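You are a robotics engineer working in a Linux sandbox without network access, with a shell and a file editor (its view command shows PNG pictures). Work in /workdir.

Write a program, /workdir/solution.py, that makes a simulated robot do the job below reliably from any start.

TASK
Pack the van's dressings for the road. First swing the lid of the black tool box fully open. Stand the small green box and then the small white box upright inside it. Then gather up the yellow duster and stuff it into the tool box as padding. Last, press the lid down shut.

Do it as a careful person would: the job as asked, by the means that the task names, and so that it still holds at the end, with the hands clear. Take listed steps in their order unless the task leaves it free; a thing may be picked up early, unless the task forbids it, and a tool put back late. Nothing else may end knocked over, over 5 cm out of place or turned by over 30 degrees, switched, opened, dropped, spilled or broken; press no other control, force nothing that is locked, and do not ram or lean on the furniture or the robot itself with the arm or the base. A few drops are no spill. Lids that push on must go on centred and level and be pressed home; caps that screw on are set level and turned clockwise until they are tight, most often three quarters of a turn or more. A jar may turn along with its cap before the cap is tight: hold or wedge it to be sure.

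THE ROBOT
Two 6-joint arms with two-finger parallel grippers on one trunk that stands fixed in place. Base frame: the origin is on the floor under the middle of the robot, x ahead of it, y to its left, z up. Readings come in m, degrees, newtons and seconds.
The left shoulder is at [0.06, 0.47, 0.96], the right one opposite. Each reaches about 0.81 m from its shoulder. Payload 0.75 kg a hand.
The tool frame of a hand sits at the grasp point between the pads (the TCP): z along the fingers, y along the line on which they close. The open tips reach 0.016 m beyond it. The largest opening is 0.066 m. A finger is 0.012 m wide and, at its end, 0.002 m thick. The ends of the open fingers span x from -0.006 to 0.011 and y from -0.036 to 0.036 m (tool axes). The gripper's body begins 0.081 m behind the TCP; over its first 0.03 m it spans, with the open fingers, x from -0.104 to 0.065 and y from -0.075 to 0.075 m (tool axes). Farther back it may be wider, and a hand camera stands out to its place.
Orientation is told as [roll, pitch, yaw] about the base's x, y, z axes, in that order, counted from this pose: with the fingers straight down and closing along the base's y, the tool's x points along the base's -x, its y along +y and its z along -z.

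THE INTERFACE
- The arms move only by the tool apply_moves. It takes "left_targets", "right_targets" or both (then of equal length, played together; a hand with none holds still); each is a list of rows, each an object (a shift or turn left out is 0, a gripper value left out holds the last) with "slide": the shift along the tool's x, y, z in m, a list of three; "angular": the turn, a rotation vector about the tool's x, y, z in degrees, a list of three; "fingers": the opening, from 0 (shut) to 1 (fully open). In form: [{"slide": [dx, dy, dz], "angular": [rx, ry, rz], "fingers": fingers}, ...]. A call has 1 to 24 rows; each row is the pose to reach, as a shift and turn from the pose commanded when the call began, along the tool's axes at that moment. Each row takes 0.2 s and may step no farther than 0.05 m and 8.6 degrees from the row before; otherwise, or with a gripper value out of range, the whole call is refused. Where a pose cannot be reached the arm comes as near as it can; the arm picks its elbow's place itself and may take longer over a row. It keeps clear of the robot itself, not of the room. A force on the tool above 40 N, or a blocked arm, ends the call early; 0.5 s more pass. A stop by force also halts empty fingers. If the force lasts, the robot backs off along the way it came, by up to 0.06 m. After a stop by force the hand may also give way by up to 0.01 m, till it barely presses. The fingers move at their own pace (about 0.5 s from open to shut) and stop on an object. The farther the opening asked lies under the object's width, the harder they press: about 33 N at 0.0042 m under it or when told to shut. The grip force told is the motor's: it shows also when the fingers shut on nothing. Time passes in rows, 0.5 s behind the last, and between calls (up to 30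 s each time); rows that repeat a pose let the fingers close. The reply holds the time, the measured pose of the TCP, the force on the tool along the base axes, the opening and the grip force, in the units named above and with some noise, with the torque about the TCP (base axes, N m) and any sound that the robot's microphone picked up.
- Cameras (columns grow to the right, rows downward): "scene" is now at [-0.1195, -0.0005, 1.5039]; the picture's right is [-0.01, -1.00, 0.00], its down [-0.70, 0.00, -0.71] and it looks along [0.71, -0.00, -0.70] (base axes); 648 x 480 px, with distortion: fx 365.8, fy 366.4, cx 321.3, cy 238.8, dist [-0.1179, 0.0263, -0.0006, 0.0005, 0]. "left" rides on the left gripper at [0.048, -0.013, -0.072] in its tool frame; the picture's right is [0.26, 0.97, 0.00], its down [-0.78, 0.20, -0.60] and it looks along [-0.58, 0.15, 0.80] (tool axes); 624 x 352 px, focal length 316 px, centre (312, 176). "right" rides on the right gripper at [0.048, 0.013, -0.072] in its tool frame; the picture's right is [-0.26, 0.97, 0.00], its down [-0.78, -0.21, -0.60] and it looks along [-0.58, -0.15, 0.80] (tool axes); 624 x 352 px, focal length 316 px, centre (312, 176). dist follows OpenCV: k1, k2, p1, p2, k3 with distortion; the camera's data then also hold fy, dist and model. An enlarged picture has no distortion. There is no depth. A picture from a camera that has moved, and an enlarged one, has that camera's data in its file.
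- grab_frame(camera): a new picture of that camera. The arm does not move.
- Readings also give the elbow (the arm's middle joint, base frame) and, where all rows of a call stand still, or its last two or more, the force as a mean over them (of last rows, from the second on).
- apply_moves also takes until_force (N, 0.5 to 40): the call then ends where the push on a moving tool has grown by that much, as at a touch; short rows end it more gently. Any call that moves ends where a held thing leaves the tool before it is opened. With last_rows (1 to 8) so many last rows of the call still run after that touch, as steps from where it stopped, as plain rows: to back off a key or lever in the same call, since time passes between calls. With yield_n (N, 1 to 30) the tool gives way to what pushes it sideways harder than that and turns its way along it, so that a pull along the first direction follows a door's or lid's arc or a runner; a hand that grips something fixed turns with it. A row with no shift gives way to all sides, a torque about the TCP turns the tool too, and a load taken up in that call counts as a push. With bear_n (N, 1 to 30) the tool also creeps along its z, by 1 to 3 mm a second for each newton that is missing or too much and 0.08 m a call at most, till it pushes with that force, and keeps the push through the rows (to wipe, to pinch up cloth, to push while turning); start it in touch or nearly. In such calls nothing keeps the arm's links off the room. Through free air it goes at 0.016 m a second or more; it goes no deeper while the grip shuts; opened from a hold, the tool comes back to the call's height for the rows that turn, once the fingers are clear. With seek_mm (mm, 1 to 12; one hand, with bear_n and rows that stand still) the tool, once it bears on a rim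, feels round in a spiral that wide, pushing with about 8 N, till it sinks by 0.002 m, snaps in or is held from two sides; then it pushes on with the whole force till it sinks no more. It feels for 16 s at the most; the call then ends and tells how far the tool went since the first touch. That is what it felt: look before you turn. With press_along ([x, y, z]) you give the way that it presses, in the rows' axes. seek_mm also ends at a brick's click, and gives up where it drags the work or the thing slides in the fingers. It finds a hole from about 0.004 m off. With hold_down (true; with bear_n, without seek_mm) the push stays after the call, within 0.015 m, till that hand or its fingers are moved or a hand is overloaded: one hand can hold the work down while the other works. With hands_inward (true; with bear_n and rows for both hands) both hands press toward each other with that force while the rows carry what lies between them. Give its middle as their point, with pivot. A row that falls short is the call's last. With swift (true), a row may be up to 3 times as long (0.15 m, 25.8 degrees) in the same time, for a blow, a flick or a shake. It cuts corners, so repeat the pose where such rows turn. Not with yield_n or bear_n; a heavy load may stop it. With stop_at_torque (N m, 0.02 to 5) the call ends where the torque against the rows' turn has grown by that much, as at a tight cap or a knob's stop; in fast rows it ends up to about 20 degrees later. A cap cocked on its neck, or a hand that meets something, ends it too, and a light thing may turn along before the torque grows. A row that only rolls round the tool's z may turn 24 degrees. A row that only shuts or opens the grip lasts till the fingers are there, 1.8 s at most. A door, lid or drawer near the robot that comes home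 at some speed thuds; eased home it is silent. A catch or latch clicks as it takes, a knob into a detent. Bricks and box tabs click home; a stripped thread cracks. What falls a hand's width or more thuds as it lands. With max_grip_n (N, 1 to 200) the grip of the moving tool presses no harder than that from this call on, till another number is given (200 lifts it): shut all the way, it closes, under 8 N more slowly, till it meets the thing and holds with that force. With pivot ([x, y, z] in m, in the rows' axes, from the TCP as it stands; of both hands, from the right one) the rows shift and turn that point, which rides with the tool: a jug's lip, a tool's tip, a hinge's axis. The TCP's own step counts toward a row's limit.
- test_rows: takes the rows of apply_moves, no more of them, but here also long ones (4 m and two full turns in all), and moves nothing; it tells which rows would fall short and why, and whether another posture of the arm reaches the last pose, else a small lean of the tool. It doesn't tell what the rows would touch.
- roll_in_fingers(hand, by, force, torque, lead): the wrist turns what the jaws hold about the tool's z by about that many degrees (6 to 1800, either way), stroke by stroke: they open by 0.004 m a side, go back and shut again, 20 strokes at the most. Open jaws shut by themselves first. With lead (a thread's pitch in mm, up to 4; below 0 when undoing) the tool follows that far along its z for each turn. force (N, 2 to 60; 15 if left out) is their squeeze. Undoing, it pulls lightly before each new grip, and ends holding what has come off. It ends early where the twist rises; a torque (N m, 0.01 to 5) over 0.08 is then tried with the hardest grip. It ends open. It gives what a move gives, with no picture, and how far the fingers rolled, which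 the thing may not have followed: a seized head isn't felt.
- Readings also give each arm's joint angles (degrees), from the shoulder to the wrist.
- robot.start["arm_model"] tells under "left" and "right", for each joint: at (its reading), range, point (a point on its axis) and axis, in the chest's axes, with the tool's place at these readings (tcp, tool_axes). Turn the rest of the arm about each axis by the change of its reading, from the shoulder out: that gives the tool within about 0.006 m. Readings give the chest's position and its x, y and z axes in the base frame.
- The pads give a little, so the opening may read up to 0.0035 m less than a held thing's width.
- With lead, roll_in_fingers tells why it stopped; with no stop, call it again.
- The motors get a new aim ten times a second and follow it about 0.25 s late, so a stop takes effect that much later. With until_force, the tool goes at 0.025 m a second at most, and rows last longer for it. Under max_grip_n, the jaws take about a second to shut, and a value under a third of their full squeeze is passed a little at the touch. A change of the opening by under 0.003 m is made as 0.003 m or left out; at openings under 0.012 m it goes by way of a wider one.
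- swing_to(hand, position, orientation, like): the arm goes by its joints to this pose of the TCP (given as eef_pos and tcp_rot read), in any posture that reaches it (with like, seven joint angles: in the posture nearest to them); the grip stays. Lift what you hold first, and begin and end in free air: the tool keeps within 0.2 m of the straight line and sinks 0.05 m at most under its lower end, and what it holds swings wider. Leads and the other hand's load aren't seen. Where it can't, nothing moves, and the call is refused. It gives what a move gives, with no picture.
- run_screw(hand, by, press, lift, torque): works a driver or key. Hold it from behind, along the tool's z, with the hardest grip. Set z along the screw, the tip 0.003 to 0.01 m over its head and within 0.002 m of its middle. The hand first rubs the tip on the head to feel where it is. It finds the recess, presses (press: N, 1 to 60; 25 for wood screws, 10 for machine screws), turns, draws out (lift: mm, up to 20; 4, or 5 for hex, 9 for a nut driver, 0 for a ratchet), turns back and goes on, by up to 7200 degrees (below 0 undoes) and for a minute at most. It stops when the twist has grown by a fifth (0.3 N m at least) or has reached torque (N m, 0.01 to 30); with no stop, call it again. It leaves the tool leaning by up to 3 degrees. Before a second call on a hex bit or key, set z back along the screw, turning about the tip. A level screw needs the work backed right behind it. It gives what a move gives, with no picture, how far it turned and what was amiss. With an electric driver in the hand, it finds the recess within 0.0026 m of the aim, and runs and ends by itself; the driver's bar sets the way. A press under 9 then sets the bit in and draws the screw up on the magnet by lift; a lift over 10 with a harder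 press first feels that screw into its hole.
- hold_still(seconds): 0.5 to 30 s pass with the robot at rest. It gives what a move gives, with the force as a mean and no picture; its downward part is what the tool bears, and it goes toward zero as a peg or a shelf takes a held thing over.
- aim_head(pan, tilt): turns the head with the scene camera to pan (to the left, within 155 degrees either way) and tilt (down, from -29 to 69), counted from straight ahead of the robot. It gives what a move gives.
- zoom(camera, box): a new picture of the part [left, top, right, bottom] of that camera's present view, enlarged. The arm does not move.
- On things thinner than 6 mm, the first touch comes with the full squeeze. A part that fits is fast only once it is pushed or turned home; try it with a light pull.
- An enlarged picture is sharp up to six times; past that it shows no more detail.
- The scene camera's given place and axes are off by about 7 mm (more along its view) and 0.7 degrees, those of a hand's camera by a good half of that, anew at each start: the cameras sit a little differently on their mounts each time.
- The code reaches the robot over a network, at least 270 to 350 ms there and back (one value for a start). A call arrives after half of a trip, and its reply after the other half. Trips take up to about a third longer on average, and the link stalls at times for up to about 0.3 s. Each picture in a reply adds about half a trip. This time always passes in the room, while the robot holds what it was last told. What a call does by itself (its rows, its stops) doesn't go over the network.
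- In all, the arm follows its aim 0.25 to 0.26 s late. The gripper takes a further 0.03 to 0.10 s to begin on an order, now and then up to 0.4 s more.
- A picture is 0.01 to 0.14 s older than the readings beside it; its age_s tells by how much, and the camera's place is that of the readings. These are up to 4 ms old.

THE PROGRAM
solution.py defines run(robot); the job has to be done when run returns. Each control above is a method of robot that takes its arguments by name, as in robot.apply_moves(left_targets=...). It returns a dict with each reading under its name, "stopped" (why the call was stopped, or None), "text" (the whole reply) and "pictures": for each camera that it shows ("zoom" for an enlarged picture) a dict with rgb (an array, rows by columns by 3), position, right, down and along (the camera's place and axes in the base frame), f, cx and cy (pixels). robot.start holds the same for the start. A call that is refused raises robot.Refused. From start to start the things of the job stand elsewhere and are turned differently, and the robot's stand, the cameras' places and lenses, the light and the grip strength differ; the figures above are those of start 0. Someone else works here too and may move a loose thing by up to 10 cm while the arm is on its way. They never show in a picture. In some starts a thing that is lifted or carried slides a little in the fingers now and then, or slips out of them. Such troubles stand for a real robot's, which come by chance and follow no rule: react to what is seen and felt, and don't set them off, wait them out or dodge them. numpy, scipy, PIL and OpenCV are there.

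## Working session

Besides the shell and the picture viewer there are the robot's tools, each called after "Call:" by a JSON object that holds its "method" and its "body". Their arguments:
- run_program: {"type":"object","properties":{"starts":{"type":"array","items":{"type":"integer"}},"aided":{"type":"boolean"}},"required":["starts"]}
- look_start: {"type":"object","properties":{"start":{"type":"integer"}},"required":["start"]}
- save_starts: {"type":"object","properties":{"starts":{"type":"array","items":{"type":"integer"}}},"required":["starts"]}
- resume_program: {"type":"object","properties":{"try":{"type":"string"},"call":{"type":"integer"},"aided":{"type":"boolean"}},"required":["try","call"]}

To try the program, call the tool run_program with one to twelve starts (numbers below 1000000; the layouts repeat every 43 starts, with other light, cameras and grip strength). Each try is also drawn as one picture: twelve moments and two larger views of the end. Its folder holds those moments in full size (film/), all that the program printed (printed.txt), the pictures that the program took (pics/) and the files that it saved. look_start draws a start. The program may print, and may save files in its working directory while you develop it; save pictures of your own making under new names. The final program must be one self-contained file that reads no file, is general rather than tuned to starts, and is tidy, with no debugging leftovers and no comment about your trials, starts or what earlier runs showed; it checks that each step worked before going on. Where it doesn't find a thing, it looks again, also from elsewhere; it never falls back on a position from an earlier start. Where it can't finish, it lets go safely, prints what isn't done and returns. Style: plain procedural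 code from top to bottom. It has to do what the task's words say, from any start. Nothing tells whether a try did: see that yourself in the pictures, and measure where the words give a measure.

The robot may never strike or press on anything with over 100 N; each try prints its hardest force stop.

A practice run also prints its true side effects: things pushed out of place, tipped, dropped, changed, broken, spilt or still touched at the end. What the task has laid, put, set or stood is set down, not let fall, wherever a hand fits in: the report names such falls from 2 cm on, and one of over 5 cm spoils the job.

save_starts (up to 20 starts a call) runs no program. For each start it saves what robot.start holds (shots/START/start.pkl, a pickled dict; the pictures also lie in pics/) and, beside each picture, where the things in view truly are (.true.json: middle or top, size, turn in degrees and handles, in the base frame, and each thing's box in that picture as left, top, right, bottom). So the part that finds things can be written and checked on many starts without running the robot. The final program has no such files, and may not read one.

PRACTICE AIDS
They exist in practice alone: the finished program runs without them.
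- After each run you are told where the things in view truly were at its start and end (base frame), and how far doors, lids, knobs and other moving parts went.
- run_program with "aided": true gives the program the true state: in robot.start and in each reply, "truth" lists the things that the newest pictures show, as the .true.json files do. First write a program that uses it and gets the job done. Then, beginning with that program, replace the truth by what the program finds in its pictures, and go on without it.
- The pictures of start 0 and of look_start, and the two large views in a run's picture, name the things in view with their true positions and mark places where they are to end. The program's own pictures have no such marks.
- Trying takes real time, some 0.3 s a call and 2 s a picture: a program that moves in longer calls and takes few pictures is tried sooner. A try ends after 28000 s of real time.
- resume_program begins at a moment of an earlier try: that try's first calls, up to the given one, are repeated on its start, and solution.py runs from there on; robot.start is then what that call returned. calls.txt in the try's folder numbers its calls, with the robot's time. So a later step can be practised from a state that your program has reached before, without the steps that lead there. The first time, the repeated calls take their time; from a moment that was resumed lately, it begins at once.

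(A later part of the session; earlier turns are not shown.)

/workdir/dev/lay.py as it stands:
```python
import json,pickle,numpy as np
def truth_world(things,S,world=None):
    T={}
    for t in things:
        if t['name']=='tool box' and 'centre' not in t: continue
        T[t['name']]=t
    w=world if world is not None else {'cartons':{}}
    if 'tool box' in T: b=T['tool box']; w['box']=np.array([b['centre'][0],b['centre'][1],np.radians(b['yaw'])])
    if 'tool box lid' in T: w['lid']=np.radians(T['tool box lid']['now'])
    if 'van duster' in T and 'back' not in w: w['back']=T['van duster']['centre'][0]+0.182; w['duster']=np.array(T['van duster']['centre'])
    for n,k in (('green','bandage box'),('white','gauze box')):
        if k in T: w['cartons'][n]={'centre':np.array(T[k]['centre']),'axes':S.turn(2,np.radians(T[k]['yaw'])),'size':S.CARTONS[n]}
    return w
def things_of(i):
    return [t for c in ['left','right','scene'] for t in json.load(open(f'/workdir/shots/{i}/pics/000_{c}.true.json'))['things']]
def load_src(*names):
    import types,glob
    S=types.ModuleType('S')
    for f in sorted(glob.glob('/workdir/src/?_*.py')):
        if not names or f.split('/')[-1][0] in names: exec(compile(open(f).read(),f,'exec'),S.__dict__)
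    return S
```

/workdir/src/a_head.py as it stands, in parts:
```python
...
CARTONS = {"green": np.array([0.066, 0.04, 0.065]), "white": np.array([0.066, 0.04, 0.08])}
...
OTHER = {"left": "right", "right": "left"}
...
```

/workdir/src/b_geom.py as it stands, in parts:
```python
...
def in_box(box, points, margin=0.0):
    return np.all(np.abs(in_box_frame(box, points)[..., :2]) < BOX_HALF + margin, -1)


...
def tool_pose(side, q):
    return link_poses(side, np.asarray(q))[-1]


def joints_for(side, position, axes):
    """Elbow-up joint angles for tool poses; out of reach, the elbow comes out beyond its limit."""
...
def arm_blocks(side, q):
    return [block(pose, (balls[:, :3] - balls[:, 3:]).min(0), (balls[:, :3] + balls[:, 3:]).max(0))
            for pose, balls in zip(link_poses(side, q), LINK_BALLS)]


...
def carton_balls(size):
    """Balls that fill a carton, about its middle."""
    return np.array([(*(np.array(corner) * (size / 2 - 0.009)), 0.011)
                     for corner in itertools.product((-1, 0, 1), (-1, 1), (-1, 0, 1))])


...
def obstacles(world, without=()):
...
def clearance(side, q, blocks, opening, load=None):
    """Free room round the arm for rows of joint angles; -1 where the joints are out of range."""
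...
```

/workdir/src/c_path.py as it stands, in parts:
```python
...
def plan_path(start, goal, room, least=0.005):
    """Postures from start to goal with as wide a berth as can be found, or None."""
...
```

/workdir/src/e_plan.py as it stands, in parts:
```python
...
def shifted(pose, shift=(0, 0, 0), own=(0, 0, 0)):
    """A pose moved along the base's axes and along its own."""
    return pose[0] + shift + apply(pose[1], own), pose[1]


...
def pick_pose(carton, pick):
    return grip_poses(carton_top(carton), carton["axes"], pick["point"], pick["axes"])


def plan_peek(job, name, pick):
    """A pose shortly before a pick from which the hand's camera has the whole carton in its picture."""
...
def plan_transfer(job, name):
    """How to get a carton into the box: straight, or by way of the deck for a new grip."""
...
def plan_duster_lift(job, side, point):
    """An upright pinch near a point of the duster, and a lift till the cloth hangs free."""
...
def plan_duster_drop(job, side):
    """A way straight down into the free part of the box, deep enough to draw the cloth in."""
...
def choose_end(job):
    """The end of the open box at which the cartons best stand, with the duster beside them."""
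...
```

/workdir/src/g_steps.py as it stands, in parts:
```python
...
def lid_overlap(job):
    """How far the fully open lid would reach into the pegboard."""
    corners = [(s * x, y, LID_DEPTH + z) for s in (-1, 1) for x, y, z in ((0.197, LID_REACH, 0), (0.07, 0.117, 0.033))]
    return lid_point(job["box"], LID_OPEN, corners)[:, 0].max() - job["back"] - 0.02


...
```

```bash
cd /workdir && cat dev/dbg.py dev/rep.py dev/showlog.py; ls runs/024_start152 runs/024_start152/pics; cd dev; python3 showlog.py ../runs/024_start152 | head -120
```

```text
# ---- development only
import pickle, time
_LOG = []
_call = call
def call(job, control, **arguments):
    r = _call(job, control, **arguments)
    d = {k: v for k, v in r.items() if k != 'pictures'}
    side = arguments.get('hand') or ('left' if 'left_targets' in arguments else 'right' if 'right_targets' in arguments else None)
    d.update(tag=control, side=side, args={k: v for k, v in arguments.items() if 'targets' not in k},
             want={s: job[s].get('q') for s in ('left', 'right')}, slack={s: job[s].get('slack') for s in ('left', 'right')},
             trim={s: job[s].get('trim') for s in ('left', 'right')}, note=list(_NOTES), cpu=time.process_time(),
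             rows=len(arguments.get(f'{side}_targets', [])),
             world=pickle.loads(pickle.dumps({k: job.get(k) for k in ('box', 'lid', 'cartons', 'back')})))
    _NOTES.clear()
    _LOG.append(d)
    pickle.dump(_LOG, open('log.pkl', 'wb'))
    if 'truth' in r: job['truth'] = r['truth']
    return r
_NOTES = []
def note(*a):
    _NOTES.append(' '.join(str(np.round(x, 3)) if isinstance(x, (float, np.ndarray, np.floating)) else str(x) for x in a))
def use_truth(job):
    T = {}
    for t in job.get('truth') or job['robot'].start['truth']:
        if t['name'] == 'tool box' and 'centre' not in t: continue
        T[t['name']] = t
    if 'tool box' in T: b = T['tool box']; job['box'] = np.array([b['centre'][0], b['centre'][1], rad(b['yaw'])])
    if 'tool box lid' in T: job['lid'] = rad(T['tool box lid']['now'])
    if 'van duster' in T and 'back' not in job: job['back'] = T['van duster']['centre'][0] + 0.182
    for n, k in (('green', 'bandage box'), ('white', 'gauze box')):
        if k in T: job['cartons'][n] = {'centre': np.array(T[k]['centre']), 'axes': turn(2, rad(T[k]['yaw'])), 'size': CARTONS[n]}
    return T
import pickle,sys,re,glob,os,cv2,numpy as np
from lay import *
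S=load_src('a','b'); ims=[]
for r in sys.argv[1:]:
    L=pickle.load(open(r+'/log.pkl','rb')); T={}; notes=[]; tilt={}; box0=None; moved=0; errs=[]
    fs=iter([f for f in sorted(glob.glob(r+'/pics/*.png')) if '/000_' not in f]); pic=None; cl=[]; F=0; ev=[]; prev={}
    for i,d in enumerate(L):
        for n in d['note']:
            notes.append(n)
            if n.startswith('cloth_at_box'): cl.append(pic)
        if d['tag'] in('zoom','grab_frame'): pic=next(fs,None)
        for t in d.get('truth',[]):
            if 'centre' in t: T[t['name']]=t
        if 'tool box' in T:
            b=np.array([*T['tool box']['centre'][:2],np.radians(T['tool box']['yaw'])]); box0=b if box0 is None else box0; moved=max(moved,np.linalg.norm((b-box0)[:2]))
        if d.get('stopped'): ev.append('%d:%s'%(i+1,d['stopped'][:40]))
        if 'heard' in d.get('text',''): ev.append('%d:%s'%(i+1,re.search('heard: (.*)',d['text']).group(1)))
        for s in('left','right'):
            if s+'_wrist_force' in d and d['side']==s: F=max(F,np.linalg.norm(d[s+'_wrist_force']))
    line=r[-13:].split('/')[-1]+' L%d'%(int(r.split('start')[-1])%43)
    if T:
        for k in('bandage box','gauze box'):
            t=T[k]; line+=' %s%s t%d'%(k[0],(S.in_box_frame(b,np.array(t['centre']))*1e3).round().astype(int),t['tilt'])
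        c=S.in_box_frame(b,np.array(T['van duster']['corners'])); line+=' cloth max%s'%(np.abs(c).max(0)*1e3).round().astype(int)
        line+=' box moved %d/%d'%(moved*1e3,np.linalg.norm((b-box0)[:2])*1e3)
    print(line,'F%d'%F,'cpu%d'%L[-1]['cpu'],*ev)
    short=[]
    for n in notes:
        w=n.split()
        if w[0] in('TAKE','STAND'): short.append('%s%s%d'%(w[0][0],w[1][0],float(w[w.index('room')+1])*1e3))
        elif w[0]=='DROP': short.append('D%d'%(float(w[2])*1e3))
        elif w[0]=='cloth_at_box': short.append('c%s/%s'%(w[1],w[2]))
        elif w[-1]=='False' : short.append('!'+w[0])
        elif w[0]=='plan_tuck': short.append('TUCK%d'%(float(w[3])*1e3))
        elif w[0] in('draw_lid','press_lid','plan_box_shift','lid_overlap'): short.append({'draw_lid':'draw','press_lid':'press','plan_box_shift':'shift','lid_overlap':'o'}[w[0]])
    print('    ',*short, open(r+'/printed.txt').read()[-100:].strip() if 'Not done' in open(r+'/printed.txt').read() else '')
    row=[cv2.resize(cv2.imread(f),(330,210)) for f in cl[-3:]]; row+=[np.zeros((210,330,3),np.uint8)]*(3-len(row)); row=np.hstack(row)
    cv2.putText(row,line[:16],(4,16),0,.55,(0,0,255),2); ims.append(row)
ims+=[ims[0]*0]*(len(ims)%2)
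cv2.imwrite('/tmp/s.jpg',cv2.resize(np.vstack([np.hstack(ims[i:i+2]) for i in range(0,len(ims),2)]),None,fx=.8,fy=.8,interpolation=cv2.INTER_AREA))
import pickle,sys,numpy as np
sys.path.insert(0,'/workdir/dev')
from lay import *
S=load_src('a','b')
L=pickle.load(open(sys.argv[1]+'/log.pkl','rb'))
a=int(sys.argv[2]) if len(sys.argv)>2 else 0; b=int(sys.argv[3]) if len(sys.argv)>3 else 10**6
np.set_printoptions(precision=1,suppress=True,linewidth=200)
known=('eef_pos','tcp_rot','wrist_force','moment','grip_width','finger_force','joint angles','elbow','joints allow','chest','head pan','mean force')
last={}
def iv(v): return '['+' '.join('%d'%round(x) for x in v)+']'
for i,d in enumerate(L):
    ch=[]
    for t in d.get('truth',[]):
        n=t['name']
        if n=='tool box lid': v='%.1f'%t['now']
        elif n in('tool box','bandage box','gauze box') and 'centre' in t: v=iv(np.array(t['centre'])*1000)+'%d/%d'%(t['yaw'],t['tilt'])
        else: continue
        if last.get(n)!=v: ch.append({'tool box lid':'lid','tool box':'box','bandage box':'G','gauze box':'W'}[n]+v)
        last[n]=v
    if not a<=i+1<=b: continue
    for n in d['note']: print('   #',n)
    s=d['side']
    if 't' not in d or not s:
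        print(i+1,d['tag'],d['args'].get('camera',''),*ch); continue
    q=np.radians(np.delete(d[s+'_joint angles'],2))*([1]*6 if s=='right' else [-1,1,1,-1,1,-1])
    e=(S.tool_pose(s,q)[0]-S.tool_pose(s,d['want'][s])[0])*1000
    extra=[l for l in d['text'].split('\n') if not l.startswith('t:') and not any(k in l for k in known)]
    print(i+1,d['tag'][:2],s[0],d['t'],iv(np.array(d[s+'_eef_pos'])*1000),'e',iv(e) if abs(e).max()<60 else '..','F',iv(d[s+'_wrist_force']),'g%.1f/%d'%(d[s+'_grip_width']*1000,d[s+'_finger_force']),*ch,*extra)
runs/024_start152:
calls.txt
film
film.png
log.pkl
pics
printed.txt
solution.py

runs/024_start152/pics:
000_left.json
000_left.png
000_right.json
000_right.png
000_scene.json
000_scene.png
004_scene.json
004_scene.png
006_scene.json
006_scene.png
007_zoom.json
007_zoom.png
008_zoom.json
008_zoom.png
009_zoom.json
009_zoom.png
018_zoom.json
018_zoom.png
019_zoom.json
019_zoom.png
020_zoom.json
020_zoom.png
021_zoom.json
021_zoom.png
023_zoom.json
023_zoom.png
029_right.json
029_right.png
042_zoom.json
042_zoom.png
043_zoom.json
043_zoom.png
049_right.json
049_right.png
075_zoom.json
075_zoom.png
076_zoom.json
076_zoom.png
080_left.json
080_left.png
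107_zoom.json
107_zoom.png
108_zoom.json
108_zoom.png
111_left.json
111_left.png
116_right.json
116_right.png
137_zoom.json
137_zoom.png
138_zoom.json
138_zoom.png
141_left.json
141_left.png
159_zoom.json
159_zoom.png
160_zoom.json
160_zoom.png
165_left.json
165_left.png
168_zoom.json
168_zoom.png
169_scene.json
169_scene.png
184_zoom.json
184_zoom.png
186_scene.json
186_scene.png
187_zoom.json
187_zoom.png
191_left.json
191_left.png
196_left.json
196_left.png
198_zoom.json
198_zoom.png
205_zoom.json
205_zoom.png
207_zoom.json
207_zoom.png
220_zoom.json
220_zoom.png
1 sw l 0.9 [300 471 1158] e [0 0 0] F [3 0 5] g66.0/0 lid68.0 G[478 -139 912]14/0 W[503 -294 920]-45/0 box[478 120 941]-90/0
2 sw r 2.0 [300 -469 1157] e [0 0 0] F [0 2 -1] g66.0/0
3 aim_head 
4 grab_frame scene
5 aim_head 
6 grab_frame scene
   # fitbox [0.474 0.122] -88.9 lid 67.6  0.61
7 zoom scene
   # fitbox [0.474 0.121] -88.5 lid 67.9  0.63
8 zoom scene
   # fit green up [ 0.477 -0.136  0.912] 13 0.90 0.12
   # fit green lying [ 0.498 -0.14   0.9  ] 170 0.78 0.12
   # measure_carton green -> True
9 zoom scene
   # fit white up [ 0.502 -0.29   0.92 ] 135 0.72 0.12
   # fit white lying [ 0.539 -0.305  0.9  ] 62 0.50 0.12
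   # measure_carton white -> True
   # lid_overlap -> -0.036
   # plan_lid_push left room 0.032 pick None cpu 0.7
10 ap l 15.5 [300 471 1158] e [0 0 0] F [2 0 4] g0.0/25
11 ap l 18.5 [461 287 1168] e [-1 1 -1] F [-10 8 -8] g0.0/25
12 ap l 23.0 [553 290 1195] e [-2 1 0] F [-17 8 -13] g0.0/25 lid105.0 box[478 120 942]-89/0
13 ap l 25.5 [461 286 1164] e [-2 -1 -4] F [13 -10 8] g0.0/25
14 ap l 28.5 [298 469 1154] e [-2 -1 -3] F [11 -1 6] g0.0/26
15 zoom scene
   # fitbox [0.474 0.12 ] -88.5 lid 106.3  0.56
   # lid_overlap -> -0.036
16 zoom scene
   # fitbox [0.473 0.12 ] -88.4 lid 107.2  0.56
17 zoom scene
   # fit green up [ 0.477 -0.136  0.912] 13 0.90 0.00
   # fit green lying [ 0.502 -0.131  0.9  ] 14 0.79 0.12
   # measure_carton green -> True
18 zoom scene
   # fitbox [0.474 0.12 ] -88.3 lid 110.5  0.59
19 zoom scene
   # fit white up [ 0.502 -0.291  0.92 ] 137 0.77 0.00
   # fit white lying [ 0.54  -0.305  0.9  ] 63 0.56 0.12
   # measure_carton white -> True
   # choose_end -> -1
   # TAKE green right room 0.014
   # plan_peek green right room 0.041 pick None cpu 0.0
20 ap r 48.3 [406 -170 978] e [-3 -3 -2] F [4 1 8] g66.0/0
21 ap r 49.6 [408 -167 976] e [-1 0 -4] F [-12 -11 -5] g66.0/0
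22 ap r 50.8 [408 -167 976] e [-1 0 -4] F [-4 -3 -9] g66.0/0
23 ap r 52.1 [408 -166 977] e [-1 1 -2] F [4 3 -4] g66.0/0
24 grab_frame right
   # fit green up [ 0.479 -0.137  0.904] 17 0.95 0.01
   # fit green lying [ 0.494 -0.124  0.902] 25 0.76 0.12
   # measure_carton green -> True
   # line_up green -> True
25 ap r 56.8 [452 -161 969] e [-1 -2 -2] F [-16 -9 -4] g66.0/0
26 ap r 58.1 [454 -159 972] e [1 0 1] F [-16 -10 -5] g66.0/0
27 ap r 60.3 [460 -145 937] e [0 1 1] F [0 0 6] g66.0/0
28 ap r 61.8 [461 -142 925] e [-1 1 0] F [-2 -4 5] g66.0/0
29 ap r 64.8 [462 -140 925] e [1 2 0] F [5 3 7] g40.3/10 G[475 -127 915]16/8
30 ap r 66.8 [460 -140 963] e [-1 2 -2] F [-2 -1 -10] g40.0/9 G[474 -128 953]15/8
   # take_carton green -> True
   # STAND green room 0.023 [0.07  0.1   0.865]
31 ap r 71.0 [471 -144 1082] e .. F [-5 -2 -4] g13.9/0 G[477 -118 913]-72/90 stopped in row 11 (right hand): the held thing left the tool; the commanded pose is now the measured one
32 sw r 72.1 [471 -145 1082] e [-1 -1 -1] F [-5 -3 -4] g0.0/12
   # travel right -> False
33 ap r 75.4 [298 -469 1155] e [-1 1 -3] F [13 1 9] g0.0/12
34 zoom scene
   # fitbox [0.473 0.12 ] -88.6 lid 106.6  0.58
35 zoom scene
   # fit green up [ 0.477 -0.112  0.912] 71 0.79 0.12
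   # fit green lying [ 0.491 -0.116  0.9  ] 162 0.76 0.12
   # measure_carton green -> True
   # TAKE green right room 0.024
   # plan_peek green right room 0.017 pick None cpu 0.0
36 ap r 81.1 [298 -470 1155] e [-2 0 -3] F [12 1 10] g66.0/0
37 ap r 86.8 [474 -119 1011] e [0 -1 0] F [-15 -10 -4] g66.0/0
38 ap r 87.8 [474 -118 1011] e [0 0 1] F [-14 -11 -3] g66.0/0
39 grab_frame right
   # fit green up [ 0.478 -0.122  0.905] 68 0.91 0.01
   # fit green lying [ 0.474 -0.112  0.881] 148 0.67 0.12
   # measure_carton green -> True
   # line_up green -> True
40 ap r 91.9 [461 -157 966] e [-1 0 -3] F [18 12 2] g66.0/0
41 ap r 93.1 [461 -157 966] e [-1 0 -3] F [8 6 -4] g66.0/0
42 ap r 94.4 [460 -157 971] e [-1 0 3] F [17 11 1] g66.0/0
43 ap r 96.6 [467 -139 938] e [-2 0 3] F [-14 -10 -1] g66.0/0
44 ap r 98.1 [470 -134 928] e [-1 0 2] F [-14 -10 -1] g66.0/0
45 ap r 101.1 [471 -132 929] e [1 1 3] F [-6 -4 2] g38.7/9 G[473 -116 913]-21/90
46 ap r 102.6 [469 -133 964] e [-2 0 -2] F [-2 -2 -10] g38.7/8 G[471 -119 947]-140/91
   # take_carton green -> True
   # STAND green room 0.034 [0.07  0.    0.865]
47 ap r 108.7 [172 34 1015] e .. F [-6 -18 -5] g38.7/9 G[163 42 998]27/104
48 ap r 110.8 [85 9 980] e [0 1 -3] F [-5 -22 -5] g38.7/9 G[72 10 962]-19/93
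49 ap r 112.0 [84 8 978] e [0 0 -5] F [4 22 2] g38.7/10 G[71 9 960]-23/93
50 ap r 113.3 [84 6 980] e [-2 -2 -3] F [8 32 5] g38.7/9 G[71 7 962]-24/93
51 ap r 114.6 [87 8 984] e [2 0 2] F [-2 -8 -10] g38.7/9 G[74 9 967]-13/93
52 ap r 116.7 [86 8 945] e [1 -1 3] F [3 13 5] g38.7/10 G[74 9 920]21/95
53 ap r 118.4 [86 7 912] e [2 -1 2] F [1 1 5] g38.7/9 G[74 9 888]19/95
54 ap r 122.4 [88 8 892] e [3 0 -18] F [4 11 8] g38.7/9 G[75 9 868]23/94
55 sw r 123.5 [88 8 893] e [0 0 0] F [-3 -7 0] g38.7/10
56 ap r 125.0 [88 8 892] e [0 0 -1] F [5 15 2] g55.8/0 G[77 10 866]-172/90
57 ap r 127.0 [85 8 978] e [0 -1 -4] F [-2 -11 -8] g55.8/0 G[77 10 866]86/90
58 ap r 132.3 [301 -468 1154] e [1 2 -3] F [12 2 12] g55.8/0 G[77 10 866]-167/90
59 zoom scene G[77 10 866]-168/90
   # fitbox [0.474 0.12 ] -88.5 lid 106.5  0.57
60 zoom scene G[77 10 866]-173/90
   # fit green up [0.076 0.013 0.866] -151 0.92 0.02
   # fit green lying [0.084 0.006 0.853] 19 0.72 0.12
   # measure_carton green -> True
   # TAKE green left room 0.033
   # plan_peek green left room 0.041 pick None cpu 0.0
61 ap l 139.9 [297 469 1154] e [-2 -1 -3] F [-4 0 -6] g65.4/0
62 ap l 145.0 [66 8 952] e [0 1 -2] F [-1 14 -1] g65.4/0 G[77 10 866]157/90
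63 grab_frame left G[77 10 866]-167/90
   # fit green up [0.083 0.011 0.868] -151 0.95 0.01
   # fit green lying [0.09  0.008 0.849] 118 0.80 0.12
   # measure_carton green -> True
   # line_up green -> True
64 ap l 148.7 [90 22 927] e [0 3 -5] F [0 -5 5] g65.4/0 G[77 10 866]-175/90
65 ap l 150.0 [90 18 932] e [-1 -1 0] F [0 0 -4] g65.4/0 G[77 10 866]-142/90
66 ap l 152.1 [80 16 892] e [-2 2 -3] F [0 -2 6] g65.4/0 G[77 10 866]149/90
67 ap l 153.6 [77 15 880] e [-2 3 -4] F [2 -2 6] g65.4/0 G[77 10 866]-177/90
68 ap l 154.8 [77 12 881] e [-2 0 -2] F [-2 16 0] g65.4/0 G[77 10 866]144/90Traceback (most recent call last):
  File "/workdir/dev/showlog.py", line 28, in <module>
    print(i+1,d['tag'][:2],s[0],d['t'],iv(np.array(d[s+'_eef_pos'])*1000),'e',iv(e) if abs(e).max()<60 else '..','F',iv(d[s+'_wrist_force']),'g%.1f/%d'%(d[s+'_grip_width']*1000,d[s+'_finger_force']),*ch,*extra)
    ~~~~~^^^^^^^^^^^^^^^^^^^^^^^^^^^^^^^^^^^^^^^^^^^^^^^^^^^^^^^^^^^^^^^^^^^^^^^^^^^^^^^^^^^^^^^^^^^^^^^^^^^^^^^^^^^^^^^^^^^^^^^^^^^^^^^^^^^^^^^^^^^^^^^^^^^^^^^^^^^^^^^^^^^^^^^^^^^^^^^^^^^^^^^^^^^^^^^^^^^^^^^^^
BrokenPipeError: [Errno 32] Broken pipe
```

```bash
cd /workdir/runs/024_start152/pics && python3 -c "
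import cv2,numpy as np
fs=['020_zoom','029_right','043_zoom','049_right','076_zoom','080_left','108_zoom','116_right']
ims=[cv2.resize(cv2.imread(f+'.png'),(520,330)) for f in fs]
for f,i in zip(fs,ims): cv2.putText(i,f,(4,16),0,.6,(0,0,255),2)
cv2.imwrite('/tmp/s.jpg',np.vstack([np.hstack(ims[i:i+2]) for i in range(0,8,2)]))"
```

```text
(no output)
```

View /tmp/s.jpg

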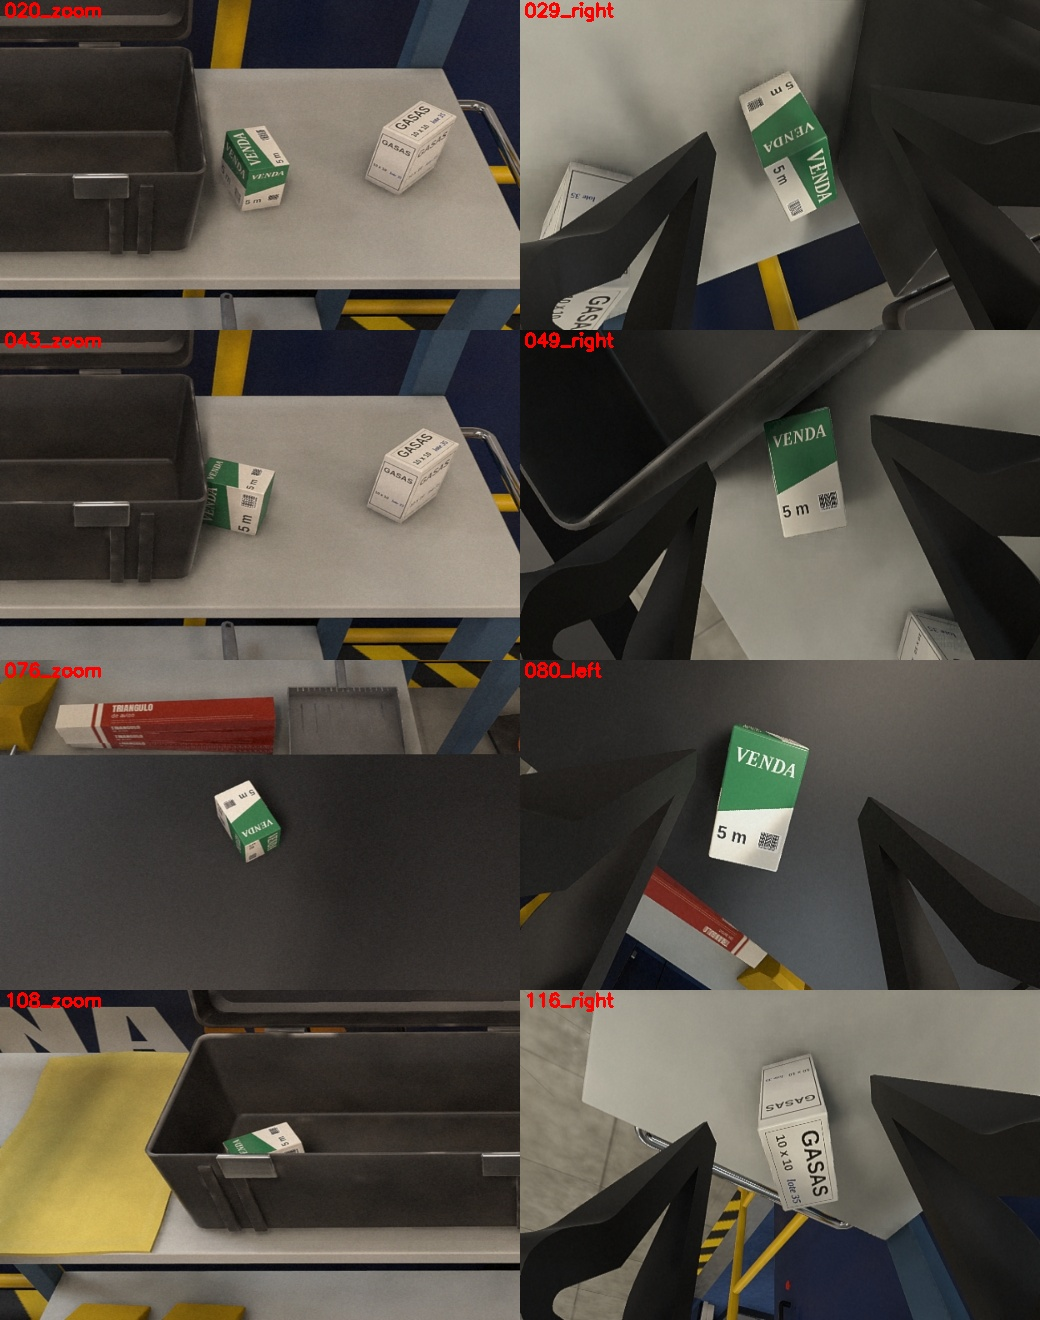

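```bash
cd /workdir/dev && cat m6.py m7.py z1.py lay.py exp4.py | head -150; ls /tmp/*.pkl; ls ../runs | wc -l
```

```text
import m5,m1,sys,pickle,os,numpy as np
S=m1.S
if not os.path.exists('/tmp/all.pkl'): pickle.dump(m5.allcases(),open('/tmp/all.pkl','wb'))
D=pickle.load(open('/tmp/all.pkl','rb'))
if __name__=='__main__':
  for var in sys.argv[1:]:
    S=m1.load_src()
    if var!='base': exec(open('var_%s.py'%var).read(),S.__dict__)
    R=[]
    for d in D:
        t=d['true']; last=d['last']; P=(last or t)['centre']
        if np.linalg.norm(P-t['centre'])>.11: continue
        k,s,db=S.fit_carton(d['view'],d['name'],t['size'],last,P,.15,True)
        R.append(dict(id=d['id'],name=d['name'],moved=np.linalg.norm(P-t['centre']),inview=m1.inview(d),err=np.linalg.norm((k['centre']-t['centre'])[:2]),dy=(m1.yaw(k)-m1.yaw(t)+90)%180-90,s=s,db=db,fit=k,shift=np.linalg.norm(k['centre']-P)))
    pickle.dump(R,open('/tmp/v_%s.pkl'%var,'wb'))
import pickle,sys,numpy as np
for var in sys.argv[1:]:
    R=pickle.load(open('/tmp/v_%s.pkl'%var,'rb'))
    good=lambda r:r['err']<(.032 if r['id'][:8]=='start10/' and r['name']=='green' else .02 if '_' in r['id'] else .016) and abs(r['dy'])<12
    for n in('green','white'):
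        G=[r for r in R if r['name']==n and good(r)]; B=[r for r in R if r['name']==n and not good(r)]
        print(var,n,'good',len(G),'unmoved',np.percentile([r['s']-r['db'] for r in G if r['moved']<.015],[0,3,10,50]).round(2),'moved',np.percentile([r['s']-r['db'] for r in G if r['moved']>.015],[0,10,50]).round(2),'mean err %.1f'%(1e3*np.mean([r['err'] for r in G])),'bad',len(B))
        print('     near-bad',*['%s:%.2f'%(r['id'].replace('start',''),r['s']-r['db']) for r in sorted(B,key=lambda r:r['db']-r['s']) if r['shift']<.035][:9])
from q1 import *
R=[]
for c in cases():
    if c['hand']: continue
    t=truth_world(c['T'].values(),S)['cartons'].get(c['name'])
    if t is None: continue
    job=pickle.loads(pickle.dumps(c['world'])); last=job['cartons'].get(c['name'])
    if last is not None and (last['size'][2]<.05 or last['axes'][2,2]<.9): last=None
    v=S.view_of(loadpic(c['f']),mount_of(c))
    ray=v['axes']@[(324-v['cx'])/v['f'],(240-v['cy'])/v['f'],1]; P=v['position']+ray*(0.92-v['position'][2])/ray[2]
    k,s,db=S.fit_carton(v,c['name'],t['size'],last,P,.24,False)
    fl=S.fit_carton(v,c['name'],t['size'][[0,2,1]],None,k['centre'],.05,False)[1] if s-db>.5 else 0
    hid=S.hidden_by_box(job,v,S.carton_points(k)[None]).mean(); th=S.hidden_by_box(job,v,S.carton_points(t)[None]).mean()
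    R.append(dict(id=c['run'].split('/')[-1].replace('start','')+'/'+c['f'].split('/')[-1][:3],name=c['name'],s=s,db=db,flat=fl,hid=hid,th=th,err=np.linalg.norm((k['centre']-t['centre'])[:2]),dy=(yaw(k)-yaw(t)+90)%180-90,inbox=S.in_box(job['box'],t['centre'])))
pickle.dump(R,open('/tmp/z.pkl','wb'))
import json,pickle,numpy as np
def truth_world(things,S,world=None):
    T={}
    for t in things:
        if t['name']=='tool box' and 'centre' not in t: continue
        T[t['name']]=t
    w=world if world is not None else {'cartons':{}}
    if 'tool box' in T: b=T['tool box']; w['box']=np.array([b['centre'][0],b['centre'][1],np.radians(b['yaw'])])
    if 'tool box lid' in T: w['lid']=np.radians(T['tool box lid']['now'])
    if 'van duster' in T and 'back' not in w: w['back']=T['van duster']['centre'][0]+0.182; w['duster']=np.array(T['van duster']['centre'])
    for n,k in (('green','bandage box'),('white','gauze box')):
        if k in T: w['cartons'][n]={'centre':np.array(T[k]['centre']),'axes':S.turn(2,np.radians(T[k]['yaw'])),'size':S.CARTONS[n]}
    return w
def things_of(i):
    return [t for c in ['left','right','scene'] for t in json.load(open(f'/workdir/shots/{i}/pics/000_{c}.true.json'))['things']]
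def load_src(*names):
    import types,glob
    S=types.ModuleType('S')
    for f in sorted(glob.glob('/workdir/src/?_*.py')):
        if not names or f.split('/')[-1][0] in names: exec(compile(open(f).read(),f,'exec'),S.__dict__)
    return S


def run(robot):
    job = {"robot": robot, "reply": robot.start, "left": {"opening": WIDEST}, "right": {"opening": WIDEST},
           "mount": np.zeros(6), "cartons": {}, "drawn": 0.0, "clicked": False, "variety": 0.0,
           "random": np.random.default_rng(0)}
    for side in SHOULDER: take_over(job, side)
    survey(job); open_lid(job)
    rng = np.random.default_rng(int(job['box'][0] * 1e6)); D = []
    use_truth(job)
    for name in CARTONS:
        if name not in job['cartons']:
            find_carton(job, name); use_truth(job)
    for name in CARTONS:
        for k in range(9):
            use_truth(job); real = job['cartons'][name]
            for _ in range(30):
                a = rng.uniform(0, 7); d = 0.003 if k == 0 else rng.choice([rng.uniform(0.015, 0.05), rng.uniform(0.04, 0.1)])
                fake = {**real, 'centre': real['centre'] + d * np.array([np.cos(a), np.sin(a), 0]), 'axes': turn(2, rng.normal() * 0.1 * (k > 0)) @ real['axes']}
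                if distance_to(tub_blocks(job['box']), carton_points(fake), 0.01) > 0 and job['back'] - 0.34 < fake['centre'][0] < job['back'] - 0.03: break
            w = {**job, 'cartons': {**job['cartons'], name: fake}}
            picks = [p for s in SHOULDER for p in rate_picks(w, s, name) if p['room'] > 0.003]
            if not picks: continue
            pick = max(picks, key=lambda p: p['score'] + 0.012 * rng.random())
            w['cartons']['real'] = real
            plan = plan_peek(w, name, pick)
            if plan['room'] < 0.008: continue
            try:
                if approach(job, plan, pick['opening']):
                    v = look(job, pick['side']); use_truth(job)
                    D.append(dict(name=name, view=v, last=fake, true=job['cartons'][name], box=job['box'], lid=job['lid'], pick=pick))
                    pickle.dump(D, open('moved.pkl', 'wb'))
            except Failed: pass
    park(job)
/tmp/all.pkl
/tmp/m0.pkl
/tmp/m1.pkl
/tmp/n0.pkl
/tmp/n1.pkl
/tmp/v_base.pkl
/tmp/v_cover.pkl
/tmp/v_cover2.pkl
/tmp/v_ring.pkl
/tmp/v_sharp.pkl
/tmp/w0.pkl
/tmp/w1.pkl
/tmp/w2.pkl
/tmp/w3.pkl
/tmp/z.pkl
93
```

```bash
cd /workdir/dev && python3 showlog.py ../runs/024_start148 2>/dev/null | grep -n "STAND white" | head; python3 showlog.py ../runs/024_start148 2>/dev/null | awk '/TAKE white/{f=1} f' | grep -v "fit " | head -75 | cut -c1-170
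```

```text
93:   # STAND white room 0.021 [0.348 0.04  0.924]
103:   # STAND white room 0.02 [0.365 0.082 0.924]
113:   # STAND white room 0.02 [0.331 0.04  0.924]
125:   # STAND white room 0.023 [0.382 0.04  0.924]
   # TAKE white right room 0.04
   # plan_peek white right room 0.02 pick None cpu 0.0
42 ap r 104.5 [217 -338 978] e [-1 -1 -2] F [10 8 4] g65.8/0
43 grab_frame right
   # measure_carton white -> True
   # line_up white -> True
44 ap r 108.5 [254 -325 981] e [0 -1 -2] F [-10 -6 -4] g65.8/0
45 ap r 111.5 [270 -318 948] e [-1 -1 -2] F [-1 0 9] g65.8/0
46 ap r 113.4 [276 -316 938] e [-1 -2 -2] F [0 1 10] g65.8/0
47 ap r 114.7 [277 -314 939] e [0 0 -1] F [-4 -5 0] g65.8/0
48 ap r 117.7 [276 -313 939] e [-1 0 -1] F [-6 -6 0] g38.9/9 W[277 -307 920]27/0
49 ap r 119.9 [275 -314 978] e [-2 -1 -1] F [2 5 -6] g38.7/10 W[278 -310 932]28/1
   # take_carton white -> True
   # STAND white room 0.021 [0.348 0.04  0.924]
50 ap r 125.8 [372 -46 1099] e .. F [-12 -15 -11] g38.6/9 W[378 -38 1049]71/7
51 ap r 128.6 [347 38 1047] e [-1 -1 -1] F [-16 -24 -10] g38.6/10 W[348 43 995]92/4
52 ap r 130.7 [347 38 999] e [-2 -1 -10] F [14 18 4] g38.6/10 W[348 43 946]92/4
53 ap r 132.5 [349 39 976] e [0 0 -1] F [11 14 13] g38.7/10 W[348 46 924]92/1 box[350 60 941]-90/0
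54 ap r 136.7 [350 40 974] e [2 0 -3] F [5 3 8] g38.9/11 W[349 46 924]93/0
55 sw r 137.7 [350 40 974] e [0 0 0] F [5 8 5] g38.9/10
56 ap r 139.8 [348 38 1043] e [0 -1 -6] F [-9 -14 -10] g38.9/10 W[346 44 993]93/1
57 zoom scene
   # fitbox [0.348 0.061] -89.8 lid 104.6  0.61
   # STAND white room 0.02 [0.365 0.082 0.924]
58 ap r 143.9 [363 80 1046] e [-1 -1 -3] F [-16 -28 -11] g38.9/10 W[362 88 999]63/1
59 ap r 145.2 [365 82 1050] e [0 1 2] F [-15 -29 -14] g38.9/10 W[364 90 1003]63/2
60 ap r 147.7 [365 82 1001] e [-1 1 -8] F [18 31 8] g38.9/10 W[363 90 955]63/1
61 ap r 149.6 [364 82 971] e [-1 1 -5] F [15 27 4] g38.7/10 W[362 90 924]63/1
62 ap r 153.7 [365 83 970] e [0 1 -6] F [8 14 8] g38.7/11 W[363 91 924]63/0
63 sw r 154.8 [364 83 970] e [0 0 1] F [5 11 4] g38.7/10 W[362 91 924]63/0
64 ap r 157.3 [364 80 1046] e [0 -2 -3] F [-16 -29 -13] g38.7/10 W[363 86 1000]62/2
65 zoom scene
   # fitbox [0.348 0.061] -89.8 lid 104.8  0.64
   # STAND white room 0.02 [0.331 0.04  0.924]
66 ap r 161.3 [331 38 1040] e [0 -1 -9] F [17 25 7] g38.7/10 W[331 41 989]107/5
67 ap r 162.5 [331 38 1046] e [0 -2 -3] F [0 0 -8] g38.7/10 W[331 41 995]107/4
68 ap r 163.8 [332 39 1052] e [1 0 4] F [13 17 3] g38.7/10 W[333 43 1002]107/4
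69 ap r 165.0 [333 40 1052] e [2 0 4] F [4 6 5] g38.7/10 W[334 44 1002]107/4
70 ap r 167.3 [332 38 1004] e [1 -1 -4] F [17 24 5] g38.7/10 W[332 41 953]107/5
71 ap r 169.2 [332 38 976] e [1 -2 -1] F [5 8 4] g38.7/10 W[331 42 925]107/2
72 ap r 173.2 [333 38 974] e [2 -2 -2] F [6 8 7] g38.9/10 W[332 44 924]108/0
73 sw r 174.3 [333 38 974] e [0 0 0] F [4 5 4] g38.9/10
74 ap r 176.4 [331 38 1046] e [0 -2 -2] F [-17 -23 -11] g38.9/10 W[330 44 996]108/0
75 zoom scene
   # fitbox [0.348 0.061] -89.8 lid 104.6  0.62
   # STAND white room 0.023 [0.382 0.04  0.924]
76 ap r 181.3 [382 41 1048] e [0 1 0] F [4 7 7] g38.9/10 W[382 50 1004]34/4
77 ap r 183.6 [381 39 999] e [-2 0 -9] F [16 28 6] g38.9/11 W[380 48 955]34/2
78 ap r 185.4 [381 40 969] e [-1 0 -7] F [12 23 5] g38.7/11 W[379 48 925]34/1
79 ap r 189.4 [381 40 968] e [-1 0 -9] F [11 21 10] g38.7/10 W[379 48 924]34/0
80 sw r 190.5 [381 40 968] e [0 0 0] F [7 16 5] g38.7/9
81 ap r 192.0 [380 40 967] e [-1 0 -1] F [4 9 2] g55.8/0
82 ap r 194.0 [380 38 1047] e [-1 -1 -1] F [-14 -27 -12] g55.8/0
83 ap r 199.4 [299 -471 1156] e [-1 -1 -1] F [1 1 5] g55.8/0
84 zoom scene
   # fitbox [0.348 0.061] -89.8 lid 104.8  0.69
85 zoom scene
   # measure_carton white -> False
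   # plan_look left room 0.034 pick None cpu 0.0
86 ap l 204.1 [299 471 1157] e [0 1 -1] F [0 0 -2] g65.9/0
87 ap l 209.3 [360 76 1009] e [-1 0 1] F [-9 12 -4] g65.9/0
88 grab_frame left
   # measure_carton white -> True
89 ap l 215.7 [300 469 1154] e [0 -1 -4] F [13 -1 9] g65.9/0
90 zoom scene
   # fitbox [0.348 0.061] -89.8 lid 104.9  0.69
91 grab_frame scene
   # find_duster -> [0.42 0.41 0.88]
   # plan_duster_lift left left room 0.034 pick None cpu 0.1
   # plan_duster_lift right None room -1.0 pick None cpu 0.0
92 ap l 220.9 [418 410 954] e [-2 0 -2] F [2 0 7] g65.9/0
93 ap l 222.7 [417 410 903] e [-2 0 -1] F [3 0 8] g65.9/0
94 ap l 225.5 [423 410 897] e [3 0 -7] F [9 -1 27] g65.8/0
95 ap l 232.6 [424 410 897] e [4 0 -7] F [5 0 28] g3.5/8
96 sw l 233.7 [424 410 897] e [0 0 0] F [3 0 4] g3.4/7
```

```bash
cd /workdir/dev && python3 showlog.py ../runs/024_start160 2>/dev/null | awk '/TAKE green/{f=1} f' | grep -v "fit " | head -30 | cut -c1-190; cat > k1.py <<'E'
import pickle,numpy as np
from lay import *
S=load_src()
L=pickle.load(open('../runs/024_start160/log.pkl','rb'))
k=[i for i,d in enumerate(L) if any(n.startswith('STAND') for n in d['note'])][0]
d=L[k-1]; job={**d['world'],'left':{'q':d['want']['left']},'right':{'q':d['want']['right']},'variety':0,'random':np.random.default_rng(0)}
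for job['end'] in (-1,1):
    p=S.plan_transfer(job,'green'); pick=p['pick']; side=p['side']; print(side,p['room'],pick['room'],pick['point'],p['carton']['centre'])
    balls=S.carton_balls(S.CARTONS['green']); balls[:,:3]=(balls[:,:3]-S.UP*S.CARTONS['green'][2]/2-pick['point'])@pick['held']
    pose=S.tool_pose(side,job[side]['q']); print(np.degrees(job[side]['q']).round(),np.degrees(S.joints_for(side,*p['poses'][0])).round())
    for h in np.arange(0,.16,.02):
        q=S.joints_for(side,*S.shifted(pose,h*S.UP))
        print(h,np.degrees(q).round(),S.clearance(side,q,S.obstacles(job,['green']),.04,{'balls':balls,'hangs':False}),S.clearance(side,q,S.obstacles(job,['green']),.04))
E
python3 k1.py
```

```text
   # TAKE green right room 0.012
   # plan_peek green right room 0.013 pick None cpu 0.0
20 ap r 60.7 [300 -470 1158] e [0 0 0] F [1 -1 -1] g55.9/0
21 ap r 63.1 [396 -376 1007] e [0 0 -1] F [-11 -4 -1] g55.9/0
22 grab_frame right
   # measure_carton green -> True
   # line_up green -> True
23 ap r 67.5 [410 -376 987] e [0 -1 -1] F [-13 -4 -2] g55.9/0
24 ap r 70.0 [398 -381 949] e [-2 -1 -3] F [4 2 5] g55.9/0
25 ap r 71.5 [394 -382 937] e [-2 -1 -2] F [4 2 7] g55.9/0
26 ap r 72.8 [397 -382 939] e [1 0 -1] F [-13 -2 -1] g55.9/0
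27 ap r 74.8 [397 -382 939] e [1 -1 -1] F [-12 -5 0] g42.8/10 G[382 -387 913]-173/1
28 ap r 76.3 [396 -383 975] e [-1 -1 -5] F [1 1 -9] g42.6/10 G[380 -387 949]-174/2
   # take_carton green -> True
   # STAND green room 0.016 [ 0.07  -0.1    0.865]
29 ap r 85.1 [396 -382 957] e [0 0 -22] F [6 2 4] g42.6/10 G[382 -386 931]-173/1
30 ap r 90.8 [396 -382 939] e [0 -1 -41] F [2 0 8] g42.1/10 G[382 -387 913]-174/1
31 ap r 96.5 [396 -382 939] e [0 -1 -41] F [2 1 6] g42.1/10
32 ap r 102.2 [396 -382 939] e [0 -1 -41] F [3 0 8] g42.1/10
33 sw r 103.2 [396 -382 939] e [0 0 0] F [-5 -2 0] g42.1/10
34 ap r 104.7 [396 -382 939] e [0 0 0] F [8 4 3] g56.1/0 G[382 -387 912]-174/0
35 ap r 106.1 [394 -383 972] e [-1 0 -4] F [1 0 -9] g56.1/0
right 0.018252976775169374 0.01121937307715416 [ 0.017  0.    -0.016] [ 0.07   -0.1     0.8655]
[16. 11. 93. -2. 93. 22.] [89. 17. 84. -0. 94. -1.]
0.0 [16. 11. 93. -2. 93. 22.] [0.02131055] [0.02131055]
0.02 [16. 10. 91. -2. 96. 21.] [0.02131055] [0.02131055]
0.04 [ 16.   9.  87.  -2. 100.  21.] [0.02131055] [0.02131055]
0.06 [ 16.   9.  84.  -2. 104.  21.] [0.02131055] [0.02131055]
0.08 [ 16.   9.  80.  -2. 108.  21.] [0.02131055] [0.02131055]
0.1 [ 16.   9.  76.  -2. 111.  21.] [0.02131055] [0.02131055]
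0.12 [ 16.  10.  72.  -2. 115.  21.] [0.02133293] [0.02133293]
0.14 [ 16.  10.  67.  -2. 120.  20.] [-1.] [-1.]
right 0.018252976775169374 0.01121937307715416 [ 0.017  0.    -0.016] [ 0.07   -0.1     0.8655]
[16. 11. 93. -2. 93. 22.] [89. 17. 84. -0. 94. -1.]
0.0 [16. 11. 93. -2. 93. 22.] [0.02131055] [0.02131055]
0.02 [16. 10. 91. -2. 96. 21.] [0.02131055] [0.02131055]
0.04 [ 16.   9.  87.  -2. 100.  21.] [0.02131055] [0.02131055]
0.06 [ 16.   9.  84.  -2. 104.  21.] [0.02131055] [0.02131055]
0.08 [ 16.   9.  80.  -2. 108.  21.] [0.02131055] [0.02131055]
0.1 [ 16.   9.  76.  -2. 111.  21.] [0.02131055] [0.02131055]
0.12 [ 16.  10.  72.  -2. 115.  21.] [0.02133293] [0.02133293]
0.14 [ 16.  10.  67.  -2. 120.  20.] [-1.] [-1.]
```

```bash
cd /workdir/dev && cat >> k1.py <<'E'
import time
goal=S.joints_for(side,*p['poses'][0]); load={'balls':balls,'hangs':False}
blocks=S.obstacles(job,['green'])+S.arm_blocks('left',job['left']['q'])
print(job['cartons'],job['box'],job['lid'],job['back'])
room=lambda q:S.clearance(side,q,blocks,.0426,load)
print(room(np.linspace(job[side]['q'],goal,15)).round(3))
t=time.time(); print(S.plan_path(job[side]['q'],goal,room) is None,time.time()-t)
E
python3 k1.py | tail -8; cat ../runs/024_start160/printed.txt
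```

```text
{'green': {'centre': array([ 0.37971151, -0.38298223,  0.91194204]), 'axes': array([[ 0.99514054, -0.09846469,  0.        ],
       [ 0.09846469,  0.99514054,  0.        ],
       [ 0.        ,  0.        ,  1.        ]]), 'size': array([0.066, 0.04 , 0.065])}, 'white': {'centre': array([ 0.37993253, -0.45466847,  0.92      ]), 'axes': array([[-0.98263095, -0.18557052,  0.        ],
       [ 0.18557052, -0.98263095,  0.        ],
       [ 0.        ,  0.        ,  1.        ]]), 'size': array([0.066, 0.04 , 0.08 ])}} [ 0.39828774 -0.03032999  2.22024981] 1.8325957145940461 0.6090000000000004
[ 0.021 -0.014 -0.033 -0.042 -0.042 -0.042 -0.042 -0.041 -0.043 -0.051
 -0.048 -0.049 -0.045 -0.008  0.018]
False 2.100240707397461
Not done: the right arm has no clear way
```

```bash
cd /workdir/dev && cat f10.py; cat > k2.py <<'E'
# collect path problems
import pickle,sys,numpy as np
from lay import *
S=load_src(); P=[]
for i in map(int,sys.argv[2:]):
    job=truth_world(things_of(i),S); 
    if len(job['cartons'])<2 or 'back' not in job: print('skip',i); continue
    job.update(lid=S.LID_OPEN,left={'q':S.HOME},right={'q':S.HOME},variety=0,random=np.random.default_rng(0))
    ov=S.lid_overlap(job)
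    if ov>0: job['box'][0]-=ov
    job['end']=S.choose_end(job)
    for name in S.CARTONS:
        for step in range(2):
            p=S.plan_transfer(job,name)
            if 'pick' not in p: break
            pick=p['pick']; side=p['side']; other=S.arm_blocks(S.OTHER[side],S.HOME)
            peek=S.plan_peek(job,name,pick)
            if 'poses' in peek: P.append((i,name,'peek',side,S.HOME,S.joints_for(side,*peek['poses'][0]),S.obstacles(job)+other,pick['opening'],None))
            balls=S.carton_balls(S.CARTONS[name]); balls[:,:3]=(balls[:,:3]-S.UP*S.CARTONS[name][2]/2-pick['point'])@pick['held']
            a=S.joints_for(side,*S.shifted(S.pick_pose(job['cartons'][name],pick),.04*S.UP)); b=S.joints_for(side,*p['poses'][0])
            P.append((i,name,'carry',side,a,b,S.obstacles(job,[name])+other,.04,{'balls':balls,'hangs':False}))
            job['cartons'][name]=p['carton']
            P.append((i,name,'home',side,b,S.HOME,S.obstacles(job)+other,.056,None))
            if S.in_box(job['box'],p['carton']['centre']): break
    d=S.plan_duster_drop(job,'left'); l=S.plan_duster_lift(job,'left',job['duster']*[1,1,0]+[0,0,.88])
    if 'poses' in d and 'poses' in l: P.append((i,'duster','carry','left',S.joints_for('left',*l['poses'][-1]),S.joints_for('left',*d['poses'][0]),S.obstacles(job)+S.arm_blocks('right',S.HOME),.003,S.CLOTH))
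pickle.dump(P,open(sys.argv[1],'wb'))
E
export OMP_NUM_THREADS=1 OPENBLAS_NUM_THREADS=1; (python3 k2.py /tmp/pa.pkl $(seq 0 2 42) & python3 k2.py /tmp/pb.pkl $(seq 1 2 41); wait)
```

```text
from lay import *
import sys,time
S=load_src('a','b','c','e'); globals().update({k:v for k,v in S.__dict__.items() if k[0]!='_'})
TRUE={}
def world(i):
    w=truth_world(things_of(i),S); w['variety']=0; w['random']=np.random.default_rng(0); w['lid']=LID_OPEN
    if i in (11,30): w['box'][0]-=.037
    return w
def d(p,w):
    if 'side' not in p: return '      none      '
    z=p['poses'][-1][1][:,2]; l=in_box_frame(w['box'],p['poses'][-1][0])
    return '%s%3d t%2d x%4d z%3d'%(p['side'][0],max(-99,p['room']*1000),np.degrees(np.arccos(-z[2])),l[0]*1e3*w['end'],l[2]*1e3)
if __name__=='__main__':
  import pickle
  out={}
  for i in map(int,sys.argv[2:]):
    w=world(i); w['end']=choose_end(w); line='%2d e%2d'%(i,w['end'])
    for n in w['cartons']:
        p=plan_transfer(w,n)
        if 'side' in p:
            line+=' |%s %s pk%3d pl%3d %s x%4d'%(n[0],p['side'][0],p['pick']['room']*1e3,p['room']*1e3,'deck' if p['ends'] is not p['carton'] else '    ',in_box_frame(w['box'],p['ends']['centre'])[0]*1e3*w['end'])
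            w['cartons'][n]=p['ends']
        else: line+=' | none'
    p=plan_duster_drop(w,'left'); line+=' || '+d(p,w); lf=plan_duster_lift(w,'left',w['duster']); line+=' lift %d'%(lf['room']*1e3)
    CLOTH={"balls": np.array([(0, 0, -0.06, 0.035), (0, 0, -0.12, 0.04), (0, 0, -0.18, 0.035)]), "hangs": True}
    room=lambda q: clearance('left',q,obstacles(w)+arm_blocks('right',HOME),0.0,CLOTH)
    a,b=joints_for('left',*lf['poses'][-1]),joints_for('left',*p['poses'][0]); path=plan_path(a,b,room)
    line+=' ends %d %d '%tuple(room(np.array([a,b]))*1e3)+('NO PATH' if path is None else 'min %d len %.2f'%(room(np.vstack([between(x,y,.01) for x,y in zip(path,path[1:])])).min()*1e3,sum(stride(x,y) for x,y in zip(path,path[1:]))))
    out[i]=w
    print(line,flush=True)
  pickle.dump(out,open(sys.argv[1],'wb'))
```

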